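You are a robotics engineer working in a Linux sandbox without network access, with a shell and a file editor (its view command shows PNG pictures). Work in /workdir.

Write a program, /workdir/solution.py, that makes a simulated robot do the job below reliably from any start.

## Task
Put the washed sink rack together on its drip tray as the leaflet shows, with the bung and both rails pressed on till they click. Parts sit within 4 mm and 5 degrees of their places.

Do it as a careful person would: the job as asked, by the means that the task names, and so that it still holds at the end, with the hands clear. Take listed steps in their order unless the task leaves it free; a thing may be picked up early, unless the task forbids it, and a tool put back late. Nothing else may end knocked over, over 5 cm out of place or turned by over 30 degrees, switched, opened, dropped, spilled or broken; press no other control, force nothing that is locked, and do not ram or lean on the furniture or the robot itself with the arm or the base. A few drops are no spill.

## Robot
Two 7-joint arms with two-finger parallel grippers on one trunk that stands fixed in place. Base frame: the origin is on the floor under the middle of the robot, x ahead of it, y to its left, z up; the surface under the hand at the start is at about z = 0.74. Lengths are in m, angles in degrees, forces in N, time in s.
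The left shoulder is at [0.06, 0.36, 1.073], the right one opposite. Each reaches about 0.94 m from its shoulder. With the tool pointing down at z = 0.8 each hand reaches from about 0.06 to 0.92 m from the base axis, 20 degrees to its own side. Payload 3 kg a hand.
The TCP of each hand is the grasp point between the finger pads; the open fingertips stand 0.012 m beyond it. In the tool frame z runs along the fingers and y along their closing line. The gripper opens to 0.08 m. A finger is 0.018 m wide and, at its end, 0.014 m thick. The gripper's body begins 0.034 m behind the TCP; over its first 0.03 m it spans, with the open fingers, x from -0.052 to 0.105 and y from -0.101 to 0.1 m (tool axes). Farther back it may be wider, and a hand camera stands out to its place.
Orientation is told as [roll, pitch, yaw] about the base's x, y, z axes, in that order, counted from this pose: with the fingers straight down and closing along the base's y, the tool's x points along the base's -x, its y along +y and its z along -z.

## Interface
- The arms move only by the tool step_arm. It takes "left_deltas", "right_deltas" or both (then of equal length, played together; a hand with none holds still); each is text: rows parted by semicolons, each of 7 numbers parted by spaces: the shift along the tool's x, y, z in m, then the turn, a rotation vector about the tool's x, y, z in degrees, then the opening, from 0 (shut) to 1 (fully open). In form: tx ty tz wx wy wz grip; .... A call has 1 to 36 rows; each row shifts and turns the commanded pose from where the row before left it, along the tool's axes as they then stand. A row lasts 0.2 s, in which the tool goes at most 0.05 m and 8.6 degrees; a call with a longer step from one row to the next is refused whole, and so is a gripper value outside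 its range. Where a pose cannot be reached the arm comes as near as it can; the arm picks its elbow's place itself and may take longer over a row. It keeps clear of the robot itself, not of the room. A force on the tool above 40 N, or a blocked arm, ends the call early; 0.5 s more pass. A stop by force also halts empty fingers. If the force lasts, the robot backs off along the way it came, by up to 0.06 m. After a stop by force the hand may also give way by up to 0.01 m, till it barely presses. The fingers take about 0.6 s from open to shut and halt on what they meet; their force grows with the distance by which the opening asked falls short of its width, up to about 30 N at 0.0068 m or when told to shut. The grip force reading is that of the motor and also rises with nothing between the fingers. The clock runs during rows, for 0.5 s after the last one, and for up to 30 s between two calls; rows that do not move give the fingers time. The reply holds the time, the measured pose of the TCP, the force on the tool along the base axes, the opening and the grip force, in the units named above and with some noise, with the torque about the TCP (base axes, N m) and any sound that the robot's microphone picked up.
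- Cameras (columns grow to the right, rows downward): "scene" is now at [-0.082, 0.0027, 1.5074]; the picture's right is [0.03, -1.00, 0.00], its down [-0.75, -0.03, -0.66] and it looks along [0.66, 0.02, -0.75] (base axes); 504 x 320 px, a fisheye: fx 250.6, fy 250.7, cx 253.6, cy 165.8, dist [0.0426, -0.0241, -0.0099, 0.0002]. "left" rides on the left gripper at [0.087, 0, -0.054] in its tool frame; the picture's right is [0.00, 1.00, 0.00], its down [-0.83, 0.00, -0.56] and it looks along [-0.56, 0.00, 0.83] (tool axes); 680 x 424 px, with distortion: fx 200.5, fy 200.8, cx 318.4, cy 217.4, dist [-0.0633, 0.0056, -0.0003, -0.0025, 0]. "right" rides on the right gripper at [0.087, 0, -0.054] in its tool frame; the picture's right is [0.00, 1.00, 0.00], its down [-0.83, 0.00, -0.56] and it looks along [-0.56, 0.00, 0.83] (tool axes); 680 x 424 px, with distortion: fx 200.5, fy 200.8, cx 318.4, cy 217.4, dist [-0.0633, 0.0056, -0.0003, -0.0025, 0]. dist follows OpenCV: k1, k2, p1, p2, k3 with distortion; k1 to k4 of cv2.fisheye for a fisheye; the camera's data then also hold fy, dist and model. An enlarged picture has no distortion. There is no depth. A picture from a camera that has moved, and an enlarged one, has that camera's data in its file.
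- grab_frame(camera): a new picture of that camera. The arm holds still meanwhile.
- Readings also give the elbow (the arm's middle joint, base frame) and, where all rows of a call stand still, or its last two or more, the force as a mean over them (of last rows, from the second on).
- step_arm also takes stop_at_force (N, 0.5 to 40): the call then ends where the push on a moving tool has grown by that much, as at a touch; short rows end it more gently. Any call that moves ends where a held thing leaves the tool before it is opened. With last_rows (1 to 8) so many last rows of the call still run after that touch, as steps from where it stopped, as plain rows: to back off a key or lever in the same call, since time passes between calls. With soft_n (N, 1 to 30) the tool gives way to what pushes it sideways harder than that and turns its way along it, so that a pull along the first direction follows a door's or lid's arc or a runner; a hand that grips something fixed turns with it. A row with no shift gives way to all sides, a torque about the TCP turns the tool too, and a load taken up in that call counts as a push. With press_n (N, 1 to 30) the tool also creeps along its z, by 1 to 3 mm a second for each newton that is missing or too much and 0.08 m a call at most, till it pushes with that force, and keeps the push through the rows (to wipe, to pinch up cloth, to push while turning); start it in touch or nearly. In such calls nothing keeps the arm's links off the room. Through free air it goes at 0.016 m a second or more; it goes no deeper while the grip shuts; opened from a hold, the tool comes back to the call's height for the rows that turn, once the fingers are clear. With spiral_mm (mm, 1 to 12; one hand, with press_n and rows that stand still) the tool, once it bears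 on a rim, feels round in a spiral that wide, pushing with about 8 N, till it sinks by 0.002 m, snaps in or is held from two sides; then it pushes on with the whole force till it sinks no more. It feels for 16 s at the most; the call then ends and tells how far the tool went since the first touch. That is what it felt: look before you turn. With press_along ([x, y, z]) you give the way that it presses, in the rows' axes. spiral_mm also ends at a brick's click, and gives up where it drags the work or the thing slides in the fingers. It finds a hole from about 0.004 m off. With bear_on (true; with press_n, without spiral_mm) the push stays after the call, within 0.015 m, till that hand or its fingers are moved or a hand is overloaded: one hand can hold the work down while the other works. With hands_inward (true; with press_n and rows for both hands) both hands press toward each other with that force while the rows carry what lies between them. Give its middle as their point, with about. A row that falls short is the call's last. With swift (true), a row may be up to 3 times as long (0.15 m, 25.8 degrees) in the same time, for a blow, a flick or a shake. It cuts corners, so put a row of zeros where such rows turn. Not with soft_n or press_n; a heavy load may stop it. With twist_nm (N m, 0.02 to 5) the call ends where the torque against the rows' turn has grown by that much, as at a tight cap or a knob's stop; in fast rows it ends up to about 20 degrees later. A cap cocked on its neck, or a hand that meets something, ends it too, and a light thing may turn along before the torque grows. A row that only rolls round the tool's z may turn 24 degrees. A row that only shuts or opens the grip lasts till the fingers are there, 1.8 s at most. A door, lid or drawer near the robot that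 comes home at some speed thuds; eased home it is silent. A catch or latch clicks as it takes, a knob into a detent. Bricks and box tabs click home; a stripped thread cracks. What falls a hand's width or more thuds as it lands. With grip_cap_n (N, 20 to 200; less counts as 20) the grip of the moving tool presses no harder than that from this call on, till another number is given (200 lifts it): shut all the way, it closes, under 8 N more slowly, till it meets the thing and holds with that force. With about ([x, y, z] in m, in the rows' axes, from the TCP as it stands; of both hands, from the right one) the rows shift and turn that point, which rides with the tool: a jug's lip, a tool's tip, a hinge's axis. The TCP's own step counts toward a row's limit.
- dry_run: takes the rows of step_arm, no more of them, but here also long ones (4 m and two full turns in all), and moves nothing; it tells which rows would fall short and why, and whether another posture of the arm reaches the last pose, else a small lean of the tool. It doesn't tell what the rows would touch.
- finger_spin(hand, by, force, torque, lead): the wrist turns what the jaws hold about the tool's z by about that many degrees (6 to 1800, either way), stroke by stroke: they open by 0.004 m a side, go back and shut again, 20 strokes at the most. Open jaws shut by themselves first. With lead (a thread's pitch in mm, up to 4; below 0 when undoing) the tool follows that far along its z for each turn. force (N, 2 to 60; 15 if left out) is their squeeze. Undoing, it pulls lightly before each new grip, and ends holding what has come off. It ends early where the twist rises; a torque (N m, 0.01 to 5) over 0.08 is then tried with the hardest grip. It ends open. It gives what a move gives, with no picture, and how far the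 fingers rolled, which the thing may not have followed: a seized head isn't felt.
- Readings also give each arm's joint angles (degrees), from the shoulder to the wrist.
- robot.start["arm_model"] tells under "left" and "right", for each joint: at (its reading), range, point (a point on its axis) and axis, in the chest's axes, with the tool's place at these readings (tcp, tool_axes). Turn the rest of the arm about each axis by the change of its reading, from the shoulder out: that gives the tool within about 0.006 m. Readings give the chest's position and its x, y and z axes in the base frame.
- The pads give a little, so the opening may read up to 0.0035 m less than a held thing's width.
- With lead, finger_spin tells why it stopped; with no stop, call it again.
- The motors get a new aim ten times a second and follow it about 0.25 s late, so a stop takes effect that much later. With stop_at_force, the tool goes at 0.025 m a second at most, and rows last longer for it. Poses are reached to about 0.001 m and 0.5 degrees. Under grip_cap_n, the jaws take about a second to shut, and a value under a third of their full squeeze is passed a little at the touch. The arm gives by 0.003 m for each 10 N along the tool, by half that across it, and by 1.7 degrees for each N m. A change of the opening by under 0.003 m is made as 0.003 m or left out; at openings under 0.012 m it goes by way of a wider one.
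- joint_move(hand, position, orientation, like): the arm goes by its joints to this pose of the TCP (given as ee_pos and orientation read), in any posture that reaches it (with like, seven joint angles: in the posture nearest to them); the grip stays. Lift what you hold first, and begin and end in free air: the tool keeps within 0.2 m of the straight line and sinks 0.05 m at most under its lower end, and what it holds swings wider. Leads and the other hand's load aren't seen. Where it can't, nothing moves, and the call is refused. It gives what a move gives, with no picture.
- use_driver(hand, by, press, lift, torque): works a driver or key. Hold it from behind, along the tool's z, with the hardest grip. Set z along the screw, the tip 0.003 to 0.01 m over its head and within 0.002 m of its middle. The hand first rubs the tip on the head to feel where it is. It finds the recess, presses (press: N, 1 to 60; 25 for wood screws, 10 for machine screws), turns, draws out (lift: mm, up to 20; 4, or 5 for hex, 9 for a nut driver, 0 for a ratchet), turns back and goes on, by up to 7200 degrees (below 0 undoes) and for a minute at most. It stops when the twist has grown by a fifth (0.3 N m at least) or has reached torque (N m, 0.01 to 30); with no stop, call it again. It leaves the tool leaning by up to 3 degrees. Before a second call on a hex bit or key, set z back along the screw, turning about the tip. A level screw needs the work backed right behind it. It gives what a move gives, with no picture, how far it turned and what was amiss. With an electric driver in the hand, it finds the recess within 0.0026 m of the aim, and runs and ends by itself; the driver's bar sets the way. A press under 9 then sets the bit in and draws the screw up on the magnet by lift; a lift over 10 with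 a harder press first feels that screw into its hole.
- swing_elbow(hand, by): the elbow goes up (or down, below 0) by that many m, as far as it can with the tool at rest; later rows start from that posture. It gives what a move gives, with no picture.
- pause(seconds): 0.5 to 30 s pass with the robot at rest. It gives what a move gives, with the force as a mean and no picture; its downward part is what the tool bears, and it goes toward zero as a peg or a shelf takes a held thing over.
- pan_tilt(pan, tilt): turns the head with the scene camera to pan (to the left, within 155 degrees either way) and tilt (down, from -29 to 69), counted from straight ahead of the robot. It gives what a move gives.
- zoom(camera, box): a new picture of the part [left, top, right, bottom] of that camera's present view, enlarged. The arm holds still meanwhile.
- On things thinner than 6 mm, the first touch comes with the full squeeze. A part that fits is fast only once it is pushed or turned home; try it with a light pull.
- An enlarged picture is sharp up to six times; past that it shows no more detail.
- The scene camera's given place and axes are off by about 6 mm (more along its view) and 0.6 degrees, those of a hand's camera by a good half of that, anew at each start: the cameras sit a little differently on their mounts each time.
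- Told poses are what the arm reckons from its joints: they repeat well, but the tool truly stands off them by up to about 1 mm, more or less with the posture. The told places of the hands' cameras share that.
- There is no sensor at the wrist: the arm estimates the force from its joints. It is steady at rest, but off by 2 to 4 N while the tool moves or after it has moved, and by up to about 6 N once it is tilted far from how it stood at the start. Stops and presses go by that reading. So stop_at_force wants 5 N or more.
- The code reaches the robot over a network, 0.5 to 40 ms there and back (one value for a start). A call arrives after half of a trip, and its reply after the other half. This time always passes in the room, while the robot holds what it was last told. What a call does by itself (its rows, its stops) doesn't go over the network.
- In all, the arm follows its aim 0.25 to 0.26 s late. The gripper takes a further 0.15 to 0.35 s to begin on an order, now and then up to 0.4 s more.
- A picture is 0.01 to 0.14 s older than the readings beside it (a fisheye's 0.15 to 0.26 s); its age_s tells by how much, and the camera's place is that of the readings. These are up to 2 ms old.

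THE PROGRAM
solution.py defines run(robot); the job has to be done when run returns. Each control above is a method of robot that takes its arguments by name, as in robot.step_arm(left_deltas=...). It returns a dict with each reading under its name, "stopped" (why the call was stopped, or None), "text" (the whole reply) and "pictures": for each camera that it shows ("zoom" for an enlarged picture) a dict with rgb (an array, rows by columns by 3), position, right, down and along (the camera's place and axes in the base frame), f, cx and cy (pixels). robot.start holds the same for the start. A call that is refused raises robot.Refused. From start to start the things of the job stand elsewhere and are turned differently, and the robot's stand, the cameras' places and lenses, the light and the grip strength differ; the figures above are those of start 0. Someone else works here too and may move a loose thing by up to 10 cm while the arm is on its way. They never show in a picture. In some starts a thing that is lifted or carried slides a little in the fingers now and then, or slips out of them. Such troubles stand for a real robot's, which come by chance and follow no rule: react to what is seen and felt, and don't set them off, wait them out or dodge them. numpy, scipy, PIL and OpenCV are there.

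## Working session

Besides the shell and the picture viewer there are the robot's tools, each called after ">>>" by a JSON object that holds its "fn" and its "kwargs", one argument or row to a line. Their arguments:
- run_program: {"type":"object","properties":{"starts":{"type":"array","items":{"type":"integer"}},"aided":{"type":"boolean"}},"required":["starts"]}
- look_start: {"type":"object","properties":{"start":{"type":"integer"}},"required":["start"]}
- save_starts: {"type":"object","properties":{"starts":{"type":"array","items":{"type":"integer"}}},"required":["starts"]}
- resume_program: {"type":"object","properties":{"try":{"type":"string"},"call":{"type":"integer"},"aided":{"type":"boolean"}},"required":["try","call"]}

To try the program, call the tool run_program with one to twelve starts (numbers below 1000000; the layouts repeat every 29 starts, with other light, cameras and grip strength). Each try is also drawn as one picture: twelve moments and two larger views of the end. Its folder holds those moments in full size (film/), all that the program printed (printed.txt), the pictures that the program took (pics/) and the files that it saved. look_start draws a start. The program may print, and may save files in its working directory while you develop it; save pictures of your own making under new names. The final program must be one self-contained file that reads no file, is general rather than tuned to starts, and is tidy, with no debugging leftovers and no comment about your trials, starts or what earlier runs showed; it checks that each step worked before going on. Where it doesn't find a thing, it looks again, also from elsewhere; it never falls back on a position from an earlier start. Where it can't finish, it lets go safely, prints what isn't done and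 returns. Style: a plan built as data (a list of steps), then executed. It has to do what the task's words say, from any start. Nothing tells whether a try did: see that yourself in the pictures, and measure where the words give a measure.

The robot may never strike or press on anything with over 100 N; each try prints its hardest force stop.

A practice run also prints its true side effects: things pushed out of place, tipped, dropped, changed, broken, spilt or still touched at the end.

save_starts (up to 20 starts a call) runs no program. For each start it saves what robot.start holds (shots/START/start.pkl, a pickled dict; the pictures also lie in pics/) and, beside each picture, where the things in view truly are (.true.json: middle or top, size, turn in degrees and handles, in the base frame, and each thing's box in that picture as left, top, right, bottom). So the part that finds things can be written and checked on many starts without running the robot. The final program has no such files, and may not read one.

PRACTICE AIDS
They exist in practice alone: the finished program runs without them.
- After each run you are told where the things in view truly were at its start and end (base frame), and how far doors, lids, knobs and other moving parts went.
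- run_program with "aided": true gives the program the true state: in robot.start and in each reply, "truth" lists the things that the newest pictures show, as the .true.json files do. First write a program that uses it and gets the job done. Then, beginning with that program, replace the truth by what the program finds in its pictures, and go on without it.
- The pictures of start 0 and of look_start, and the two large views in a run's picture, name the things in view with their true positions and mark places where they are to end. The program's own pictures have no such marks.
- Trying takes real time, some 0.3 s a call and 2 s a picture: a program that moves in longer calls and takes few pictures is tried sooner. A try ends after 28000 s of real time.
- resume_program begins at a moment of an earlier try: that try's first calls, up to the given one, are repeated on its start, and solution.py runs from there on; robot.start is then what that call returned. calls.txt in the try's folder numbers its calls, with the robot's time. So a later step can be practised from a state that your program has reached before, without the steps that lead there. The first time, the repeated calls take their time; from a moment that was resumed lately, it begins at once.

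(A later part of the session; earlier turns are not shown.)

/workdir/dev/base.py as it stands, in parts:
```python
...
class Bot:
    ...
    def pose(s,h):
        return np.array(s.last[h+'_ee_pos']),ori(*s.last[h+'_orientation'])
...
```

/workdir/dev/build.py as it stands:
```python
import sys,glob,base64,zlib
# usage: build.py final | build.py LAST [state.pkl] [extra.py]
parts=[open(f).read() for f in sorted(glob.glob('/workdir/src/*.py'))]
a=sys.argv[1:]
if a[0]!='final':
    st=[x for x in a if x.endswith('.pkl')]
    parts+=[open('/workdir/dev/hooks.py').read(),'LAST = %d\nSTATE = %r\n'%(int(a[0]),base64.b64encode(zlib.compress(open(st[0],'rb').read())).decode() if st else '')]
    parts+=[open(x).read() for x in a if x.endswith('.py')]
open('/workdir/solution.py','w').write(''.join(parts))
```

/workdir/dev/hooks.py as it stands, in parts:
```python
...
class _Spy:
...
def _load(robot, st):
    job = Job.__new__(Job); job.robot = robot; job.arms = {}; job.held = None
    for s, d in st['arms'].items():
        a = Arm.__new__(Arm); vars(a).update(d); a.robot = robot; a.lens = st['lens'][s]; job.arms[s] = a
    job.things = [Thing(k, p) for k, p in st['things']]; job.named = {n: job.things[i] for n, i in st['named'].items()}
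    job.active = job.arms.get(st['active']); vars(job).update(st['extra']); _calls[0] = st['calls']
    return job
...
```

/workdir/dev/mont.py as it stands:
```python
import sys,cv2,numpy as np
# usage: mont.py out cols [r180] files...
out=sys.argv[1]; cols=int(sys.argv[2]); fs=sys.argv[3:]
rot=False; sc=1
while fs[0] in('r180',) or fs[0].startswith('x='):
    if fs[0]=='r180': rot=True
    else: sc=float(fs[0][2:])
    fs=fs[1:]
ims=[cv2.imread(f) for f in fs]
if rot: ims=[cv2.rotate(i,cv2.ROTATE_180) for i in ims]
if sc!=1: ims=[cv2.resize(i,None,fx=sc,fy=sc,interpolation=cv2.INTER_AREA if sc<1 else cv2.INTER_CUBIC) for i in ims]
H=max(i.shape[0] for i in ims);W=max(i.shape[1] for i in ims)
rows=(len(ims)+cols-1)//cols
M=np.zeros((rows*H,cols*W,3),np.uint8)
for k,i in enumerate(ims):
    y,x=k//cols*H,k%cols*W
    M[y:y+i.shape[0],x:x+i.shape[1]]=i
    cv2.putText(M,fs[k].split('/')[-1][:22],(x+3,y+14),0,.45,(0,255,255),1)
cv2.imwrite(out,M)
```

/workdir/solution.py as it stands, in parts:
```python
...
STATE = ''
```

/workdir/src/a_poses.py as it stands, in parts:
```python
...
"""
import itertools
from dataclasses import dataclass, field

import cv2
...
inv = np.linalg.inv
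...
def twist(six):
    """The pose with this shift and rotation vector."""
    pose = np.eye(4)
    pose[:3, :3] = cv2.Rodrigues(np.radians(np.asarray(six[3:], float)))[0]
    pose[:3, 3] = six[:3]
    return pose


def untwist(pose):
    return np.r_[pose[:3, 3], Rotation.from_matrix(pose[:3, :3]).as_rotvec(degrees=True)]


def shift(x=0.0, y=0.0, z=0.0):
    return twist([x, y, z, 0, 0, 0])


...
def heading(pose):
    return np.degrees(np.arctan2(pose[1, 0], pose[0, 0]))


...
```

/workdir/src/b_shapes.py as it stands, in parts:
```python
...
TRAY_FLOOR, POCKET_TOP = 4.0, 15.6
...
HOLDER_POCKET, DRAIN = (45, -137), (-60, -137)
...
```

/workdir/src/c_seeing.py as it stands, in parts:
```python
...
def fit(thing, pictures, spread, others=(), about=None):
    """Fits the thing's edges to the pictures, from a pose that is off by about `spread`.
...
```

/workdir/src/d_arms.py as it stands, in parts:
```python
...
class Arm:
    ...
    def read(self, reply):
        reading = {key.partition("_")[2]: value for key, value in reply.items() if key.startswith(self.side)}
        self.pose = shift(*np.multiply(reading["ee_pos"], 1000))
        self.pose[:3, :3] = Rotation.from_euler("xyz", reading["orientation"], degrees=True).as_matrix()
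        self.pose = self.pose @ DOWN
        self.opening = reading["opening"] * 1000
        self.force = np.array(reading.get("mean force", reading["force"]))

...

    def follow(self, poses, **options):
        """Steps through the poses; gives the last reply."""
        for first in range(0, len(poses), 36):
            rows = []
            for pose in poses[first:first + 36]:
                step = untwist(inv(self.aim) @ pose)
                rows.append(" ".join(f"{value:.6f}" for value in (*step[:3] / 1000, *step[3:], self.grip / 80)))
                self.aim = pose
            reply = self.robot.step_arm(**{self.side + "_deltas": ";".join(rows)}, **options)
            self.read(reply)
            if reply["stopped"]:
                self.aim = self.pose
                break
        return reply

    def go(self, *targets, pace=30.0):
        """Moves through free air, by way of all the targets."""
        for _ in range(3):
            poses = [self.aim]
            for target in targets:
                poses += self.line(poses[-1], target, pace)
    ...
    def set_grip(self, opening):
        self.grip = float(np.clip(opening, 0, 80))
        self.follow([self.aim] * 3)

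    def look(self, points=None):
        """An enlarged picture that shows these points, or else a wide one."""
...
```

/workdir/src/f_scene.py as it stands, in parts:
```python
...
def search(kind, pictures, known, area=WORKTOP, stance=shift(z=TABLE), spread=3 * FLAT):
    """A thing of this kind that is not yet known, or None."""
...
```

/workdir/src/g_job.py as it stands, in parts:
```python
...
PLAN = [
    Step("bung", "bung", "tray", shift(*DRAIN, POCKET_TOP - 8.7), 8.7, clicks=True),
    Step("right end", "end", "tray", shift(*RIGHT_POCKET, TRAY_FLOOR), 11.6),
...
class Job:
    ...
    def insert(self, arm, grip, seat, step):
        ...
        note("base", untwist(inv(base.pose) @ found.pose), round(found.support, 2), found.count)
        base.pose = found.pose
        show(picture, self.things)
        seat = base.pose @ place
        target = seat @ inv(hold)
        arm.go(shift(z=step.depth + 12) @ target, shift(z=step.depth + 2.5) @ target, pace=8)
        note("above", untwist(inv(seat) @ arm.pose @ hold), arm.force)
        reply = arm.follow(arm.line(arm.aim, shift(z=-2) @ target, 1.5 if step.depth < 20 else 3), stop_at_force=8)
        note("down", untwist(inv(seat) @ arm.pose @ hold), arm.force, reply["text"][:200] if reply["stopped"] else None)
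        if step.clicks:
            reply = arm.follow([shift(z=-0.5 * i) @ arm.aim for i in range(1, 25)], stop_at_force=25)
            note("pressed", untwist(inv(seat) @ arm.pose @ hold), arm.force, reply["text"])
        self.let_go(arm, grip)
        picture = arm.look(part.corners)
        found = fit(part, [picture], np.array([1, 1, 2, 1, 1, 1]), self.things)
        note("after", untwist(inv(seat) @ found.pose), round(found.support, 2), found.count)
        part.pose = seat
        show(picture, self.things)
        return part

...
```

View /tmp/m.png

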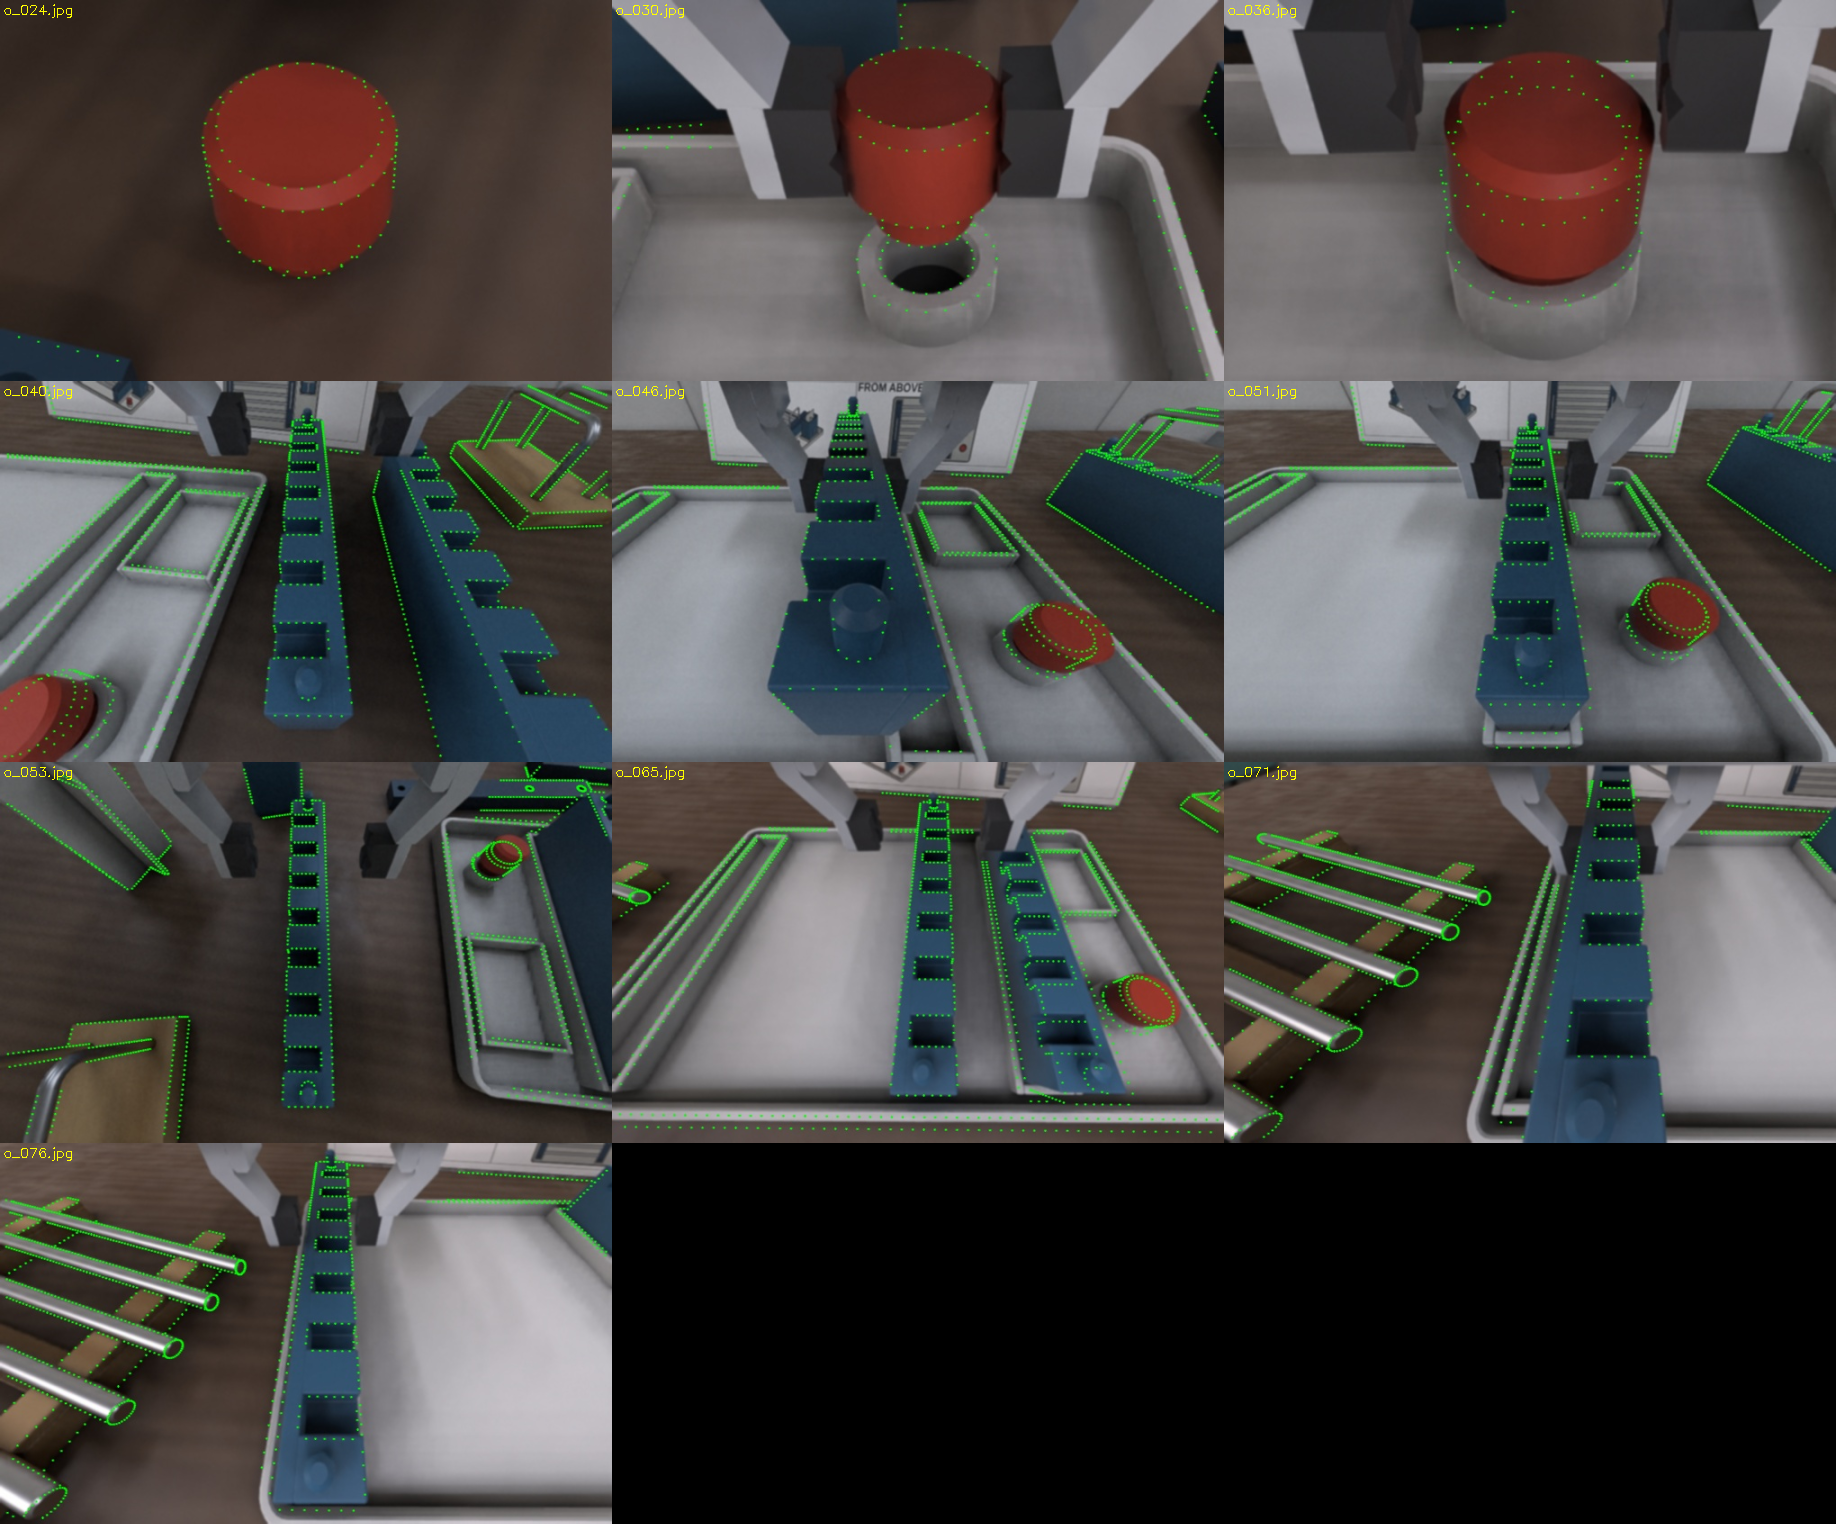

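```bash
cd /workdir; cat > dev/raw.py <<'E'
import re,numpy as np
def brief(r,h):
    t=r['text']; tail=t[t.index('head pan, tilt'):].split('\n',1)[1:] if 'head pan' in t else ''
    print(r['t'],[round(v*1000,1) for v in r[h+'_ee_pos']],r[h+'_orientation'],r.get(h+'_mean force',r[h+'_force']),r[h+'_opening'],tail,[k for k in r if 'sound' in k],r['stopped'] and 'STOP')
    return r
def rows(*rs): return ';'.join(' '.join('%.6f'%v for v in (*np.array(r[:3])/1000,*r[3:])) for r in rs)
E
cat dev/raw.py - > solution.py <<'E'
def run(robot):
    h='left'; S=lambda *rs,**k:brief(robot.step_arm(left_deltas=rows(*rs),**k),h)
    S(*[[0,0,1,0,0,0,0]]*3)
    for f in (5,10,15,20,25,30):
        r=S(*[[0]*7]*8,press_n=f)
    print(r['text'][-400:])
    S(*[[0]*6+[.4]]*3)
E
```

```text
(no output)
```

>>> {"fn": "resume_program", "kwargs": {
  "try": "014_start10",
  "call": 31
}}

```text
start 10: the program ran to its end; ended at 100 s after 8 calls; force stops 1, the hardest at 40 N; side effects: none; picture: runs/015_start10/film.png
truly, at the start (base frame, m): rack end middle [0.823, -0.115, 0.77], turned -83.0 degrees; rack end middle [0.796, -0.186, 0.77], turned 96.0 degrees; rack rod middle [0.646, 0.486, 0.759], turned 162.0 degrees; rack rod middle [0.676, 0.477, 0.759], turned 162.0 degrees; rack rod middle [0.707, 0.467, 0.759], turned 162.0 degrees; rack rod middle [0.737, 0.457, 0.759], turned 162.0 degrees; rack rod middle [0.768, 0.448, 0.759], turned 162.0 degrees; rack rod middle [0.798, 0.438, 0.759], turned 162.0 degrees; rack rod middle [0.829, 0.428, 0.759], turned 162.0 degrees; plate hoop middle [0.919, -0.274, 0.778], turned -80.0 degrees; plate hoop middle [0.926, -0.313, 0.778], turned -80.0 degrees; chopstick holder middle [0.622, -0.239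, 0.785], turned -73.0 degrees; cross divider middle [0.731, -0.344, 0.792], turned -111.0 degrees; drain bung middle [0.603, -0.152, 0.752], turned -111.0 degrees; clamp rail middle [0.563, 0.145, 0.747], turned -2.0 degrees; clamp rail middle [0.615, -0.016, 0.747], turned 5.0 degrees
truly, at the end (base frame, m): rack end middle [0.823, -0.115, 0.77], turned -83.0 degrees; rack end middle [0.796, -0.186, 0.77], turned 96.0 degrees; rack rod middle [0.646, 0.486, 0.759], turned 162.0 degrees; rack rod middle [0.676, 0.477, 0.759], turned 162.0 degrees; rack rod middle [0.707, 0.467, 0.759], turned 162.0 degrees; rack rod middle [0.737, 0.457, 0.759], turned 162.0 degrees; rack rod middle [0.768, 0.448, 0.759], turned 162.0 degrees; rack rod middle [0.798, 0.438, 0.759], turned 162.0 degrees; rack rod middle [0.829, 0.428, 0.759], turned 162.0 degrees; plate hoop middle [0.919, -0.274, 0.778], turned -80.0 degrees; plate hoop middle [0.926, -0.313, 0.778], turned -80.0 degrees; chopstick holder middle [0.622, -0.239, 0.785], turned -73.0 degrees; cross divider middle [0.731, -0.344, 0.792], turned -111.0 degrees; drain bung middle [0.719, -0.038, 0.76], turned -131.0 degrees; clamp rail middle [0.563, 0.145, 0.747], turned -2.0 degrees; clamp rail middle [0.615, -0.016, 0.747], turned 5.0 degrees
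86.2 [715.2, -37.1, 777.2] [0.1, 0.0, -90.3] [-1.2, -0.8, 2.8] 0.0249 [] [] None
88.4 [715.5, -37.1, 776.2] [0.1, 0.0, -90.3] [-1.98, -0.43, 4.53] 0.0249 [] [] None
90.5 [715.4, -37.3, 775.1] [0.2, -0.1, -90.3] [-3.52, -0.12, 8.68] 0.0249 [] [] None
92.6 [715.9, -37.4, 773.1] [0.3, -0.1, -90.3] [-5.83, 0.69, 13.71] 0.0249 [] [] None
93.8 [716.3, -37.5, 769.3] [0.2, -0.1, -90.3] [-5.43, 1.06, 15.86] 0.0249 ['heard: snap\nstops so far: 1, the hardest at 40 N\nstopped in row 4 (left hand): the force on the tool passed its limit at 40 N (the readings are from after the stop); the commanded pose is now the measured one'] [] STOP
95.9 [718.5, -38.8, 769.4] [0.3, -0.3, -90.2] [-5.31, 3.66, 20.89] 0.0249 ['stops so far: 1, the hardest at 40 N'] [] None
98.0 [718.7, -38.9, 769.4] [0.4, -0.4, -90.2] [-6.86, 4.8, 29.4] 0.0249 ['stops so far: 1, the hardest at 40 N'] [] None
0.08]
right_opening: 0.08
right_grip_force: 0.1
right_joint angles: [-17.5, -15.8, 2.9, 143.9, 1.0, 51.9, -15.3]
right_elbow: [0.0549, -0.354, 1.3999]
left joints allow a turn about the tool's z of: [170.0, -190.0]
chest position: [-0.0008, -0.0001, 1.073]
chest axes: [[1.0, 0.0, 0.0009], [0.0, 1.0, -0.0001], [-0.0009, 0.0001, 1.0]]
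head pan, tilt: [14.6, 60.5]
stops so far: 1, the hardest at 40 N
100.2 [719.4, -39.0, 769.3] [0.3, -0.4, -90.1] [-0.52, 0.02, 1.14] 0.0317 ['stops so far: 1, the hardest at 40 N'] [] None
```

View /workdir/runs/015_start10/film.png

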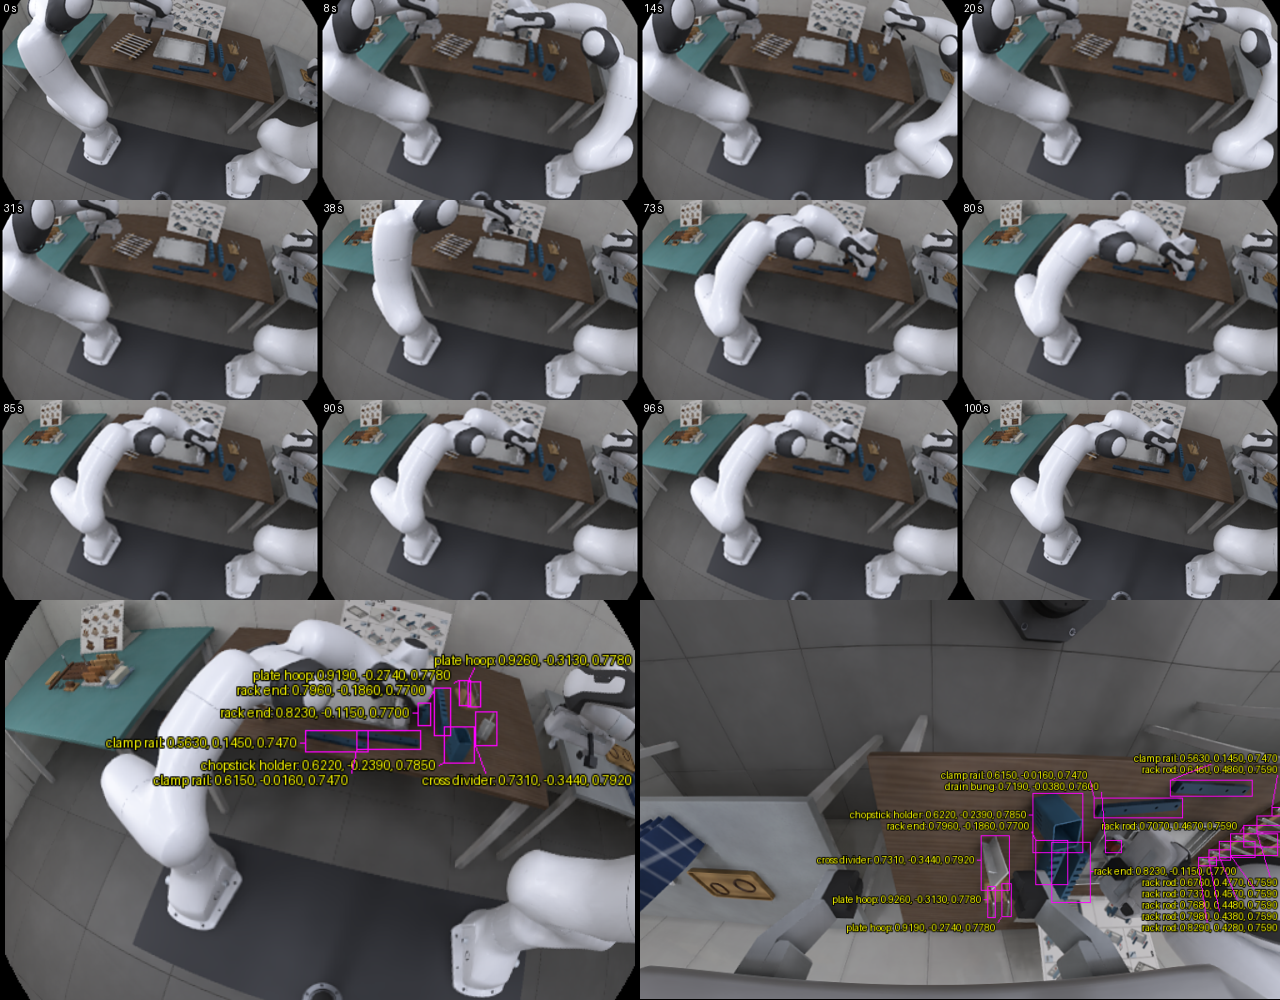

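```bash
cd /workdir; cat > dev/xbase.py <<'E'

def brief(r,h):
    t=r['text']; tail=t[t.index('head pan, tilt'):].split('\n',1)[1:] if 'head pan' in t else ''
    print(r['t'],[round(v*1000,1) for v in r[h+'_ee_pos']],r[h+'_orientation'],r.get(h+'_mean force',r[h+'_force']),r[h+'_opening'],str(tail)[:230])
    return r
def boot(robot):
    robot=_Spy(robot); job=_load(robot,pickle.loads(zlib.decompress(base64.b64decode(STATE))))
    for a in job.arms.values(): a.read(robot.start); a.aim=a.pose
    return job
E
cat > /tmp/x.py <<'E'
def run(robot):
    job=boot(robot); a=job.arms['left']; a.grip=0; tray=job.things[0]
    def rep():
        pic=a.look(); f=fit(tray,[pic],np.array([3,3,.5,.1,.1,1]),job.things); print('tray',f.pose[:3,3],round(heading(f.pose),2),f.support)
    rep()
    brief(a.follow([shift(z=-i)@a.aim for i in range(1,30)],stop_at_force=28),'left')
    a.set_grip(32); a.go(shift(z=40)@a.pose); rep()
E
python3 dev/build.py 0 runs/014_start10/state_00*.pkl dev/xbase.py /tmp/x.py
```

```text
(no output)
```

>>> {"fn": "resume_program", "kwargs": {
  "try": "014_start10",
  "call": 31
}}

```text
start 10: the program ran to its end; ended at 92 s after 5 calls; force stops 1, the hardest at 40 N; side effects: none; picture: runs/016_start10/film.png
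truly, at the start (base frame, m): rack end middle [0.823, -0.115, 0.77], turned -83.0 degrees; rack end middle [0.796, -0.186, 0.77], turned 96.0 degrees; rack rod middle [0.646, 0.486, 0.759], turned 162.0 degrees; rack rod middle [0.676, 0.477, 0.759], turned 162.0 degrees; rack rod middle [0.707, 0.467, 0.759], turned 162.0 degrees; rack rod middle [0.737, 0.457, 0.759], turned 162.0 degrees; rack rod middle [0.768, 0.448, 0.759], turned 162.0 degrees; rack rod middle [0.798, 0.438, 0.759], turned 162.0 degrees; rack rod middle [0.829, 0.428, 0.759], turned 162.0 degrees; plate hoop middle [0.919, -0.274, 0.778], turned -80.0 degrees; plate hoop middle [0.926, -0.313, 0.778], turned -80.0 degrees; chopstick holder middle [0.622, -0.239, 0.785], turned -73.0 degrees; cross divider middle [0.731, -0.344, 0.792], turned -111.0 degrees; drain bung middle [0.603, -0.152, 0.752], turned -111.0 degrees; clamp rail middle [0.563, 0.145, 0.747], turned -2.0 degrees; clamp rail middle [0.615, -0.016, 0.747], turned 5.0 degrees
truly, at the end (base frame, m): rack end middle [0.823, -0.115, 0.77], turned -83.0 degrees; rack end middle [0.796, -0.186, 0.77], turned 96.0 degrees; rack rod middle [0.646, 0.486, 0.759], turned 162.0 degrees; rack rod middle [0.676, 0.477, 0.759], turned 162.0 degrees; rack rod middle [0.707, 0.467, 0.759], turned 162.0 degrees; rack rod middle [0.737, 0.457, 0.759], turned 162.0 degrees; rack rod middle [0.768, 0.448, 0.759], turned 162.0 degrees; rack rod middle [0.798, 0.438, 0.759], turned 162.0 degrees; rack rod middle [0.829, 0.428, 0.759], turned 162.0 degrees; plate hoop middle [0.919, -0.274, 0.778], turned -80.0 degrees; plate hoop middle [0.926, -0.313, 0.778], turned -80.0 degrees; chopstick holder middle [0.622, -0.239, 0.785], turned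 -73.0 degrees; cross divider middle [0.731, -0.344, 0.792], turned -111.0 degrees; drain bung middle [0.716, -0.037, 0.76], turned -132.0 degrees; clamp rail middle [0.563, 0.145, 0.747], turned -2.0 degrees; clamp rail middle [0.615, -0.016, 0.747], turned 5.0 degrees
tray [776.4  99.2 740.1] 0.03 0.8212604327155902
89.4 [716.4, -37.7, 769.3] [0.2, -0.1, -90.3] [-0.7, 0.5, 3.5] 0.0249 ['heard: snap\nstops so far: 1, the hardest at 40 N\nstopped in row 19 (left hand): the force on the tool passed its limit at 40 N (the readings are from after the stop); the commanded pose is now the measured one']
tray [776.9  99.5 740.1] 0.04 0.7611057533258122
```

```bash
cd /workdir; python3 - <<'E'
p='src/d_arms.py'; s=open(p).read()
a=s.index('    def follow('); b=s.index('    def go(')
s=s[:a]+'''    def follow(self, poses, **options):
        """Steps through the poses; gives the last reply."""
        for first in range(0, len(poses), 36):
            chain = [self.aim, *poses[first:first + 36]]
            steps = [untwist(inv(a) @ b) for a, b in zip(chain, chain[1:])]
            rows = [" ".join(f"{value:.6f}" for value in (*step[:3] / 1000, *step[3:], self.grip / 80)) for step in steps]
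            reply = self.robot.step_arm(**{self.side + "_deltas": ";".join(rows)}, **options)
            self.read(reply)
            self.aim = chain[-1]
            if reply["stopped"]:
                self.aim = self.pose
                row = re.search(r"stopped in row (\\d+).*on the row's line", reply["text"])
                if row:
                    start, step = chain[int(row[1]) - 1], steps[int(row[1]) - 1]
                    share = untwist(inv(start) @ self.pose)[:3] @ step[:3] / max(step[:3] @ step[:3], 1e-6)
                    self.aim = start @ twist(step * min(share, 1))
                break
        return reply

'''+s[b:]
open(p,'w').write(s)
p='src/a_poses.py'; s=open(p).read()
s=s.replace("import itertools\n","import itertools\nimport re\n")
open(p,'w').write(s)
p='src/g_job.py'; s=open(p).read()
s=s.replace('''arm.force, reply["text"][:200] if reply["stopped"] else None)''','''arm.force, bool(reply["stopped"]), untwist(inv(arm.aim) @ arm.pose))''')
s=s.replace('''[shift(z=-0.5 * i) @ arm.aim for i in range(1, 25)], stop_at_force=25)''','''[shift(z=-i) @ arm.aim for i in range(1, 30)], stop_at_force=28)''').replace('''arm.force, reply["text"])''','''arm.force, re.findall("heard.*|stopped in.{60}", reply["text"]))''')
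s=s.replace("shift(*DRAIN, POCKET_TOP - 8.7)","shift(*DRAIN, 7)")
open(p,'w').write(s)
E
python3 dev/build.py 16 runs/014_start10/state_03*.pkl
```

```text
(no output)
```

>>> {"fn": "resume_program", "kwargs": {
  "try": "014_start10",
  "call": 76
}}

```text
start 10: the program ran to its end; ended at 636 s after 197 calls; force stops 0; side effects: none; picture: runs/017_start10/film.png
truly, at the start (base frame, m): rack end middle [0.823, -0.115, 0.77], turned -83.0 degrees; rack end middle [0.796, -0.186, 0.77], turned 96.0 degrees; rack rod middle [0.646, 0.486, 0.759], turned 162.0 degrees; rack rod middle [0.676, 0.477, 0.759], turned 162.0 degrees; rack rod middle [0.707, 0.467, 0.759], turned 162.0 degrees; rack rod middle [0.737, 0.457, 0.759], turned 162.0 degrees; rack rod middle [0.768, 0.448, 0.759], turned 162.0 degrees; rack rod middle [0.798, 0.438, 0.759], turned 162.0 degrees; rack rod middle [0.829, 0.428, 0.759], turned 162.0 degrees; plate hoop middle [0.919, -0.274, 0.778], turned -80.0 degrees; plate hoop middle [0.926, -0.313, 0.778], turned -80.0 degrees; chopstick holder middle [0.622, -0.239, 0.785], turned -73.0 degrees; cross divider middle [0.731, -0.344, 0.792], turned -111.0 degrees; drain bung middle [0.603, -0.152, 0.752], turned -111.0 degrees; clamp rail middle [0.563, 0.145, 0.747], turned -2.0 degrees; clamp rail middle [0.615, -0.016, 0.747], turned 5.0 degrees
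truly, at the end (base frame, m): rack end middle [0.775, 0.019, 0.774], turned -89.0 degrees; rack end middle [0.773, 0.25, 0.774], turned 91.0 degrees; rack rod middle [0.852, 0.135, 0.788], turned 1.0 degrees; rack rod middle [0.826, 0.135, 0.788], turned 1.0 degrees; rack rod middle [0.8, 0.134, 0.788], turned 0.0 degrees; rack rod middle [0.774, 0.134, 0.788], turned 1.0 degrees; rack rod middle [0.748, 0.134, 0.788], turned 1.0 degrees; rack rod middle [0.722, 0.135, 0.788], turned 0.0 degrees; rack rod middle [0.696, 0.134, 0.788], turned 1.0 degrees; plate hoop middle [0.774, 0.249, 0.828], turned -89.0 degrees; plate hoop middle [0.775, 0.02, 0.828], turned -90.0 degrees; chopstick holder middle [0.821, -0.037, 0.789], turned -89.0 degrees; cross divider middle [0.822, -0.038, 0.8], turned 90.0 degrees; drain bung middle [0.715, -0.037, 0.765], turned -131.0 degrees; clamp rail middle [0.773, 0.25, 0.801], turned 90.0 degrees; clamp rail middle [0.775, 0.019, 0.801], turned -89.0 degrees
-0.  -0. ] 0.84 128
207 gripped 5.3 [ 0.5  0.9  1.1 -0.4  0.  -0.1] [ 0.8 -1.2 -0.6]
211 in hand [ 0.1 -0.3 -0.2  0.1  0.3 -0.5] 0.82 72
211 base [ 0.4 -0.6  0.5  0.  -0.   0.2] 0.78 109
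212 above [ 1.4  0.1 12.6 -0.2 -0.1  0. ] [ 0.4 -1.2  0.8]
213 down [ 0.5  0.1 -2.3 -0.2 -0.1  0.1] [ 0.1 -0.4 -0.3] False [-0.3  0.3  0.4  0.1 -0.1 -0.2]
216 after [ 0.5 -0.1 -2.3 -0.2 -0.1 -0.2] 0.89 98
216 left hoop left 0.4 [-0.  0. 68.] [ 0.3  0.  -0.   0. ] [ 0.5  0.  -0.1  0. ]
219 before take hoop [-0.3  0.8 -0.   0.   0.   0.3] 0.82 130
222 gripped 5.1 [0.4 0.2 1.1 0.  0.  0.1] [-0.5 -0.3  2.3]
225 in hand [-0.1  0.  -0.1  0.2 -0.3  0. ] 0.73 73
225 base [-1.1  0.4  0.2 -0.  -0.  -0.1] 0.91 74
226 above [-0.6 -0.3 11.4  0.2  0.4  0. ] [ 0.8 -0.2  1.9]
227 down [-0.5 -0.5  0.7  0.3  0.2  0. ] [ 0.6 -0.3  1.7] True [ 0.3 -0.8 -0.  -0.3  0.2 -0. ]
230 after [-0.6 -0.2  0.5  0.4  0.2  0.2] 0.71 107
230 right hoop right 2.9 [-11.2   0.   67.7] [  9.9   4.1 -23.6   0. ] [  0.3   0.1 -24.    0. ]
233 before take hoop [ 0.1  0.8  0.  -0.   0.  -0.3] 0.88 130
236 gripped 5.3 [ 0.4 -1.1 -0.3 -0.   0.3  0.6] [-0.3 -1.6  0.3]
240 in hand [-0.1  0.4 -0.  -0.4 -0.1  0.3] 0.77 71
240 base [ 0.2  0.3 -0.  -0.   0.   0. ] 0.85 120
241 above [ 0.2 -0.  13.   0.2 -0.  -0. ] [-0.3 -0.2  0.1]
242 down [ 0.5  0.3 -2.3  0.2 -0.  -0. ] [-0.2 -0.9  0.5] False [-0.3  0.1  0.5 -0.2 -0.   0.1]
245 after [ 0.5  0.5 -2.2  0.2 -0.  -0. ] 0.89 94
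245 holder right 1.4 [-33.5   0.   83. ] [106.6   7.7   2.3  -0. ] [90.1  8.  -0.   0. ]
247 before take holder [ 0.4 -0.3  0.4  0.   0.  -0. ] 0.73 244
250 gripped 2.7 [ 0.3 -0.3  0.9  0.1  0.1 -0. ] [-0.4  0.6 -0.3]
253 in hand [-0.4 -0.1 -0.7  0.2 -0.7  0. ] 0.8 167
253 base [-0.3 -1.6 -0.6  0.  -0.   0.3] 0.73 159
254 above [ 0.2 -0.2 13.3  0.2  0.  -0.1] [-0.6  1.   0.2]
255 down [ 1.   1.1  0.8  0.5 -0.1  0.1] [-4.   1.2  4.6] False [-0.7 -0.9 -2.7  0.1 -0.5 -0.1]
258 after [ 0.7  1.   0.2  0.5 -0.1 -0.3] 0.8 165
258 divider right 1.7 [-10.4   0.  103. ] [-21.3   2.9   7.5  -0. ] [180.3   0.1  -8.1   0. ]
260 before take divider [-1.  -0.2  0.2 -0.  -0.  -0.2] 0.67 152
264 gripped 3.2 [ 0.1 -0.3 -0.5 -0.3 -0.2  0.1] [-0.2  0.1  0.1]
268 in hand [-0.3 -0.  -0.7  0.1  0.5  0.1] 0.64 166
268 base [ 0.6 -0.4  0.   0.   0.   0. ] 0.66 76
269 above [ 1.2  0.2 89.4  0.1 -0.1 -0.5] [-0.7 -0.5  0.8]
270 down [ 0.6 -0.5  1.2  0.1 -0.1 -0.5] [-4.  -0.7  6. ] False [ 0.8  0.6 -3.1  0.   0.1  0.5]
273 after [-0.2 -0.3  5.6 -0.1 -1.4 -0.8] 0.7 122
273 real 438
```

```bash
cd /workdir; cat runs/017_start10/printed.txt | cut -c1-150 | sed 's/  */ /g; s/\. / /g'
```

```text
76 rod 1 left 0.8 [-30 0 4.] [-107.6 0 -0 0 ] [-89.9 0 -16 0 ]
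79 before take rod [ 1 0.5 -0.2 -0 0 0.3] 0.63 171
82 gripped 8.9 [ 0.1 0.2 -0.2 -0.1 -0 0.1] [0.5 0.2 0.7]
85 in hand [ 0.3 0.5 -0.7 -0 0.1 0.1] 0.84 93
85 base [-0.9 0.9 -0.1 -0 -0 0.1] 0.85 74
86 above [ 0.2 4.1 13.1 0 -0.1 0 ] [ 1 -0.3 0.3]
87 down [ 0.3 0.4 0.7 0.1 -0.1 0 ] [-1.1 -0.8 3.7] False [-0.4 0.9 -2.6 -0.1 -0.1 -0 ]
90 after [ 0.1 0.3 1.2 0.1 -0.3 0.2] 0.83 150
90 rod 2 left 1.7 [-30 0 4.] [-107.6 0 -0 0 ] [-89.9 0.1 -40 0 ]
92 before take rod [ 1.5 1.3 -0.3 -0 0 0 ] 0.64 172
95 gripped 8.9 [ 0 0.3 1.1 -0.2 -0.2 0.3] [0.6 0.2 1.3]
98 in hand [ 0.5 0.6 -1 -0 0.4 0.3] 0.83 93
98 base [-0.1 0.4 0.1 -0 -0 0.2] 0.87 87
99 above [ 0.4 7.8 10.2 0.1 0 0.1] [-1 -0.3 -0.3]
100 down [0.3 0.5 1 0.3 0 0.1] [0.4 0 4.5] False [-0.3 1.7 -2.5 -0.3 0 -0.1]
103 after [ 0.1 3.2 2.6 0.3 0.1 -0.5] 0.73 132
103 rod 3 left 1.6 [-30 0 4.] [-107.6 0 -0 0 ] [-89.7 0.2 -40 0 ]
105 before take rod [ 1.3 2.4 -0.3 0 0 -0.1] 0.64 172
108 gripped 8.9 [-0.9 -0.5 1.7 -0 -0 0.2] [ 0.7 -0.5 1.4]
111 in hand [ 0.3 0.5 -0.8 -0 0.1 0.1] 0.83 92
111 base [ 1 0.2 -0.3 -0 0 0.1] 0.9 103
112 above [ 0.4 6.7 10.1 0.2 -0.2 -0.2] [ 0.3 -1.1 -0.6]
113 down [ 0.7 -0.3 1.9 0.4 -0.3 -0.1] [-0.1 -0.4 5.5] False [-0.7 1.1 -3.3 -0.4 -0.3 0.1]
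117 after [ 0.9 -1.6 1.7 0.4 -0.3 0.1] 0.79 153
117 rod 4 left 2.2 [-30 0 6.] [-107.6 0 -0 0 ] [-89.6 0.2 -32 0 ]
119 before take rod [ 1.5 2.1 -0.2 0 0 -0.1] 0.69 172
123 gripped 8.9 [ 0.6 0.4 -0.3 0.3 0 0.3] [1.5 0.9 1.5]
126 in hand [ 0.7 0.6 -0.9 -0.1 0.2 0.1] 0.75 94
126 base [ 2.8 -0.4 -0.4 0 0 0.2] 0.85 126
127 above [-0.4 6.8 11.7 -0.1 0.1 -0.4] [-0.5 -0.1 -0.5]
128 down [ 0.5 0.3 1.3 0.2 -0.2 -0.1] [-1 -1.8 2 ] False [-0.5 1.4 -2.9 -0.2 -0.2 0.1]
131 after [ 0.5 0 1.2 0.2 -0.2 -0 ] 0.72 144
131 rod 5 left 1.7 [-30 0 4.] [-107.6 0 -0 0 ] [-89.4 0.4 -40.1 0 ]
133 before take rod [ 1.5 2.6 -0.4 0 0 -0.4] 0.72 172
136 gripped 8.9 [-0 0.5 -0.1 0 -0.1 0.3] [1.4 0.3 2.3]
139 in hand [ 0.2 0.5 -0.7 -0 0.2 0.2] 0.76 94
139 base [-0 0.8 0.3 -0 0 0.1] 0.9 171
140 above [-0.6 8.3 10.3 -0.1 -0.1 -0.5] [-1.1 -1.8 -0.2]
141 down [ 0.2 0.1 1.2 0.1 -0.3 -0.3] [-0.2 0.6 5 ] False [-0.2 1.6 -2.6 -0.1 -0.3 0.3]
144 after [ 0.6 0.2 1.2 0.1 -0.3 -0.1] 0.75 138
144 rod 6 left 1.6 [-30 0 4.] [-107.6 0 -0 0 ] [-89.4 0.5 -40.1 0 ]
146 before take rod [ 1.8 3.8 -0 0 0 -0.5] 0.75 185
149 gripped 8.9 [ 0 0.2 0.2 -0 0.1 0.4] [0.3 0.3 2 ]
152 in hand [-0.3 0.5 -0.7 -0 0.4 0.3] 0.8 94
152 base [-0.2 -0.1 -0.1 0 0 -0 ] 0.92 184
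153 above [-0.6 7.8 10.4 -0.3 0.1 0 ] [-0.8 -1.9 -0.2]
154 down [-0.1 0.1 1.3 -0.1 -0.2 0.1] [-1.6 0 5.4] False [ 0.1 1.3 -2.7 0.1 -0.2 -0.1]
157 after [-0.1 -0.5 1.1 -0.1 -0.2 0.1] 0.66 131
157 rod 7 left 1.3 [30 -0 4.] [72.4 0 -0 0 ] [-89.4 0.4 -40.1 0 ]
159 before take rod [ 0.7 3.2 -0 0 -0 -1.1] 0.68 171
162 gripped 8.9 [ 0.1 0.3 1.1 -0.1 -0.1 0 ] [ 0.4 -0.3 1.8]
166 in hand [-0.1 0.4 -0.6 -0 0 0.1] 0.84 93
166 base [ 0.6 -0.5 -0.3 0 0 -0.1] 0.86 185
167 above [ 0.4 -9.1 10.6 -0 0.1 -0.1] [-1.4 -0.9 -1.9]
168 down [-0 -0.4 1.1 -0.2 0.1 -0.1] [-2.4 -1.1 5.2] False [-0 1.7 -2.6 -0.2 -0.1 0.1]
171 after [ 0.1 -0.2 1.1 -0.2 0.1 -0.1] 0.79 134
171 left rail left 1.2 [ 0 -0 16.] [-91.8 0 0 -0 ] [ 0.6 0 -0.1 0 ]
173 before take rail [-0.4 -0.2 -0.3 -0 -0 0.2] 0.93 228
176 gripped 23.2 [ 0.2 -1.1 0.1 0.3 0.1 0.3] [ 0.5 -0.1 0.6]
179 in hand [ 0 0.4 0.2 -0 0 0.1] 0.91 151
179 base [ 0.1 -1.5 -0.2 0 0 -0.1] 0.81 108
180 above [ 0.3 -0 12.2 0 -0.2 -0.2] [0.7 0.7 1.7]
181 down [-0.3 -0.1 1.2 0 0.1 -0.2] [ 0.5 -1.7 7.1] False [-0.3 0.1 -3.2 0 -0.1 0.2]
182 pressed [-1.2 0.4 0.2 0.1 0.4 -0.2] [2.3 0.2 3.1] ['heard: snap', 'stopped in row 17 (left hand): the force on the tool changed by as muc']
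185 after [-0.5 0.2 0.3 0.2 0.1 -0.2] 0.93 228
185 right rail left 1.8 [-20 -0 16.] [-84.9 -0 -0 0 ] [-180.2 -0 -0 0 ]
187 before take rail [-0.6 -0.7 -0.2 0 -0 0.1] 0.95 228
190 gripped 23.4 [ 0.7 -1.5 1.1 0.1 0.1 0.1] [ 0.7 -0.2 1 ]
194 in hand [ 0.4 0.3 -0.2 -0 0.3 0.1] 0.87 111
194 base [-1 -0.3 -0.3 0 -0 0.4] 0.77 115
195 above [ 0.2 0.1 12.5 -0.1 0.3 0.1] [1.6 0.5 2 ]
196 down [ 0.8 -0.1 1.4 -0.1 -0 0.1] [-0.2 0.9 6.1] False [ 0.8 0.1 -3.4 -0.1 0 -0.1]
197 pressed [ 1.6 -0.5 0.1 -0.3 -0.3 0.2] [2 0.7 3.4] ['heard: snap', 'stopped in row 19 (left hand): the force on the tool changed by as muc']
200 after [ 0.8 -0.5 -0.2 -0.2 -0.2 0.3] 0.94 203
204 before take hoop [-0.1 0.7 -0 -0 -0 -0 ] 0.84 128
207 gripped 5.3 [ 0.5 0.9 1.1 -0.4 0 -0.1] [ 0.8 -1.2 -0.6]
211 in hand [ 0.1 -0.3 -0.2 0.1 0.3 -0.5] 0.82 72
211 base [ 0.4 -0.6 0.5 0 -0 0.2] 0.78 109
212 above [ 1.4 0.1 12.6 -0.2 -0.1 0 ] [ 0.4 -1.2 0.8]
213 down [ 0.5 0.1 -2.3 -0.2 -0.1 0.1] [ 0.1 -0.4 -0.3] False [-0.3 0.3 0.4 0.1 -0.1 -0.2]
216 after [ 0.5 -0.1 -2.3 -0.2 -0.1 -0.2] 0.89 98
216 left hoop left 0.4 [-0 0 68.] [ 0.3 0 -0 0 ] [ 0.5 0 -0.1 0 ]
219 before take hoop [-0.3 0.8 -0 0 0 0.3] 0.82 130
222 gripped 5.1 [0.4 0.2 1.1 0 0 0.1] [-0.5 -0.3 2.3]
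225 in hand [-0.1 0 -0.1 0.2 -0.3 0 ] 0.73 73
225 base [-1.1 0.4 0.2 -0 -0 -0.1] 0.91 74
226 above [-0.6 -0.3 11.4 0.2 0.4 0 ] [ 0.8 -0.2 1.9]
227 down [-0.5 -0.5 0.7 0.3 0.2 0 ] [ 0.6 -0.3 1.7] True [ 0.3 -0.8 -0 -0.3 0.2 -0 ]
230 after [-0.6 -0.2 0.5 0.4 0.2 0.2] 0.71 107
230 right hoop right 2.9 [-11.2 0 67.7] [ 9.9 4.1 -23.6 0 ] [ 0.3 0.1 -24 0 ]
233 before take hoop [ 0.1 0.8 0 -0 0 -0.3] 0.88 130
236 gripped 5.3 [ 0.4 -1.1 -0.3 -0 0.3 0.6] [-0.3 -1.6 0.3]
240 in hand [-0.1 0.4 -0 -0.4 -0.1 0.3] 0.77 71
240 base [ 0.2 0.3 -0 -0 0 0 ] 0.85 120
241 above [ 0.2 -0 13 0.2 -0 -0 ] [-0.3 -0.2 0.1]
242 down [ 0.5 0.3 -2.3 0.2 -0 -0 ] [-0.2 -0.9 0.5] False [-0.3 0.1 0.5 -0.2 -0 0.1]
245 after [ 0.5 0.5 -2.2 0.2 -0 -0 ] 0.89 94
245 holder right 1.4 [-33.5 0 83 ] [106.6 7.7 2.3 -0 ] [90.1 8 -0 0 ]
247 before take holder [ 0.4 -0.3 0.4 0 0 -0 ] 0.73 244
250 gripped 2.7 [ 0.3 -0.3 0.9 0.1 0.1 -0 ] [-0.4 0.6 -0.3]
253 in hand [-0.4 -0.1 -0.7 0.2 -0.7 0 ] 0.8 167
253 base [-0.3 -1.6 -0.6 0 -0 0.3] 0.73 159
254 above [ 0.2 -0.2 13.3 0.2 0 -0.1] [-0.6 1 0.2]
255 down [ 1 1.1 0.8 0.5 -0.1 0.1] [-4 1.2 4.6] False [-0.7 -0.9 -2.7 0.1 -0.5 -0.1]
258 after [ 0.7 1 0.2 0.5 -0.1 -0.3] 0.8 165
258 divider right 1.7 [-10.4 0 103 ] [-21.3 2.9 7.5 -0 ] [180.3 0.1 -8.1 0 ]
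260 before take divider [-1 -0.2 0.2 -0 -0 -0.2] 0.67 152
264 gripped 3.2 [ 0.1 -0.3 -0.5 -0.3 -0.2 0.1] [-0.2 0.1 0.1]
268 in hand [-0.3 -0 -0.7 0.1 0.5 0.1] 0.64 166
268 base [ 0.6 -0.4 0 0 0 0 ] 0.66 76
269 above [ 1.2 0.2 89.4 0.1 -0.1 -0.5] [-0.7 -0.5 0.8]
270 down [ 0.6 -0.5 1.2 0.1 -0.1 -0.5] [-4 -0.7 6 ] False [ 0.8 0.6 -3.1 0 0.1 0.5]
273 after [-0.2 -0.3 5.6 -0.1 -1.4 -0.8] 0.7 122
273 real 438
```

```bash
cd /workdir; ls runs | tail -4; wc -l src/*.py; cd runs/017_start10; python3 ../../dev/mont.py /tmp/m.png 4 x=0.7 o_079.jpg o_098.jpg o_103.jpg o_166.jpg o_179.jpg o_185.jpg o_211.jpg o_216.jpg o_230.jpg o_253.jpg o_268.jpg o_273.jpg
```

```text
014_start10
015_start10
016_start10
017_start10
   85 src/a_poses.py
  257 src/b_shapes.py
  303 src/c_seeing.py
  124 src/d_arms.py
   99 src/e_planning.py
   41 src/f_scene.py
  207 src/g_job.py
 1116 total
```

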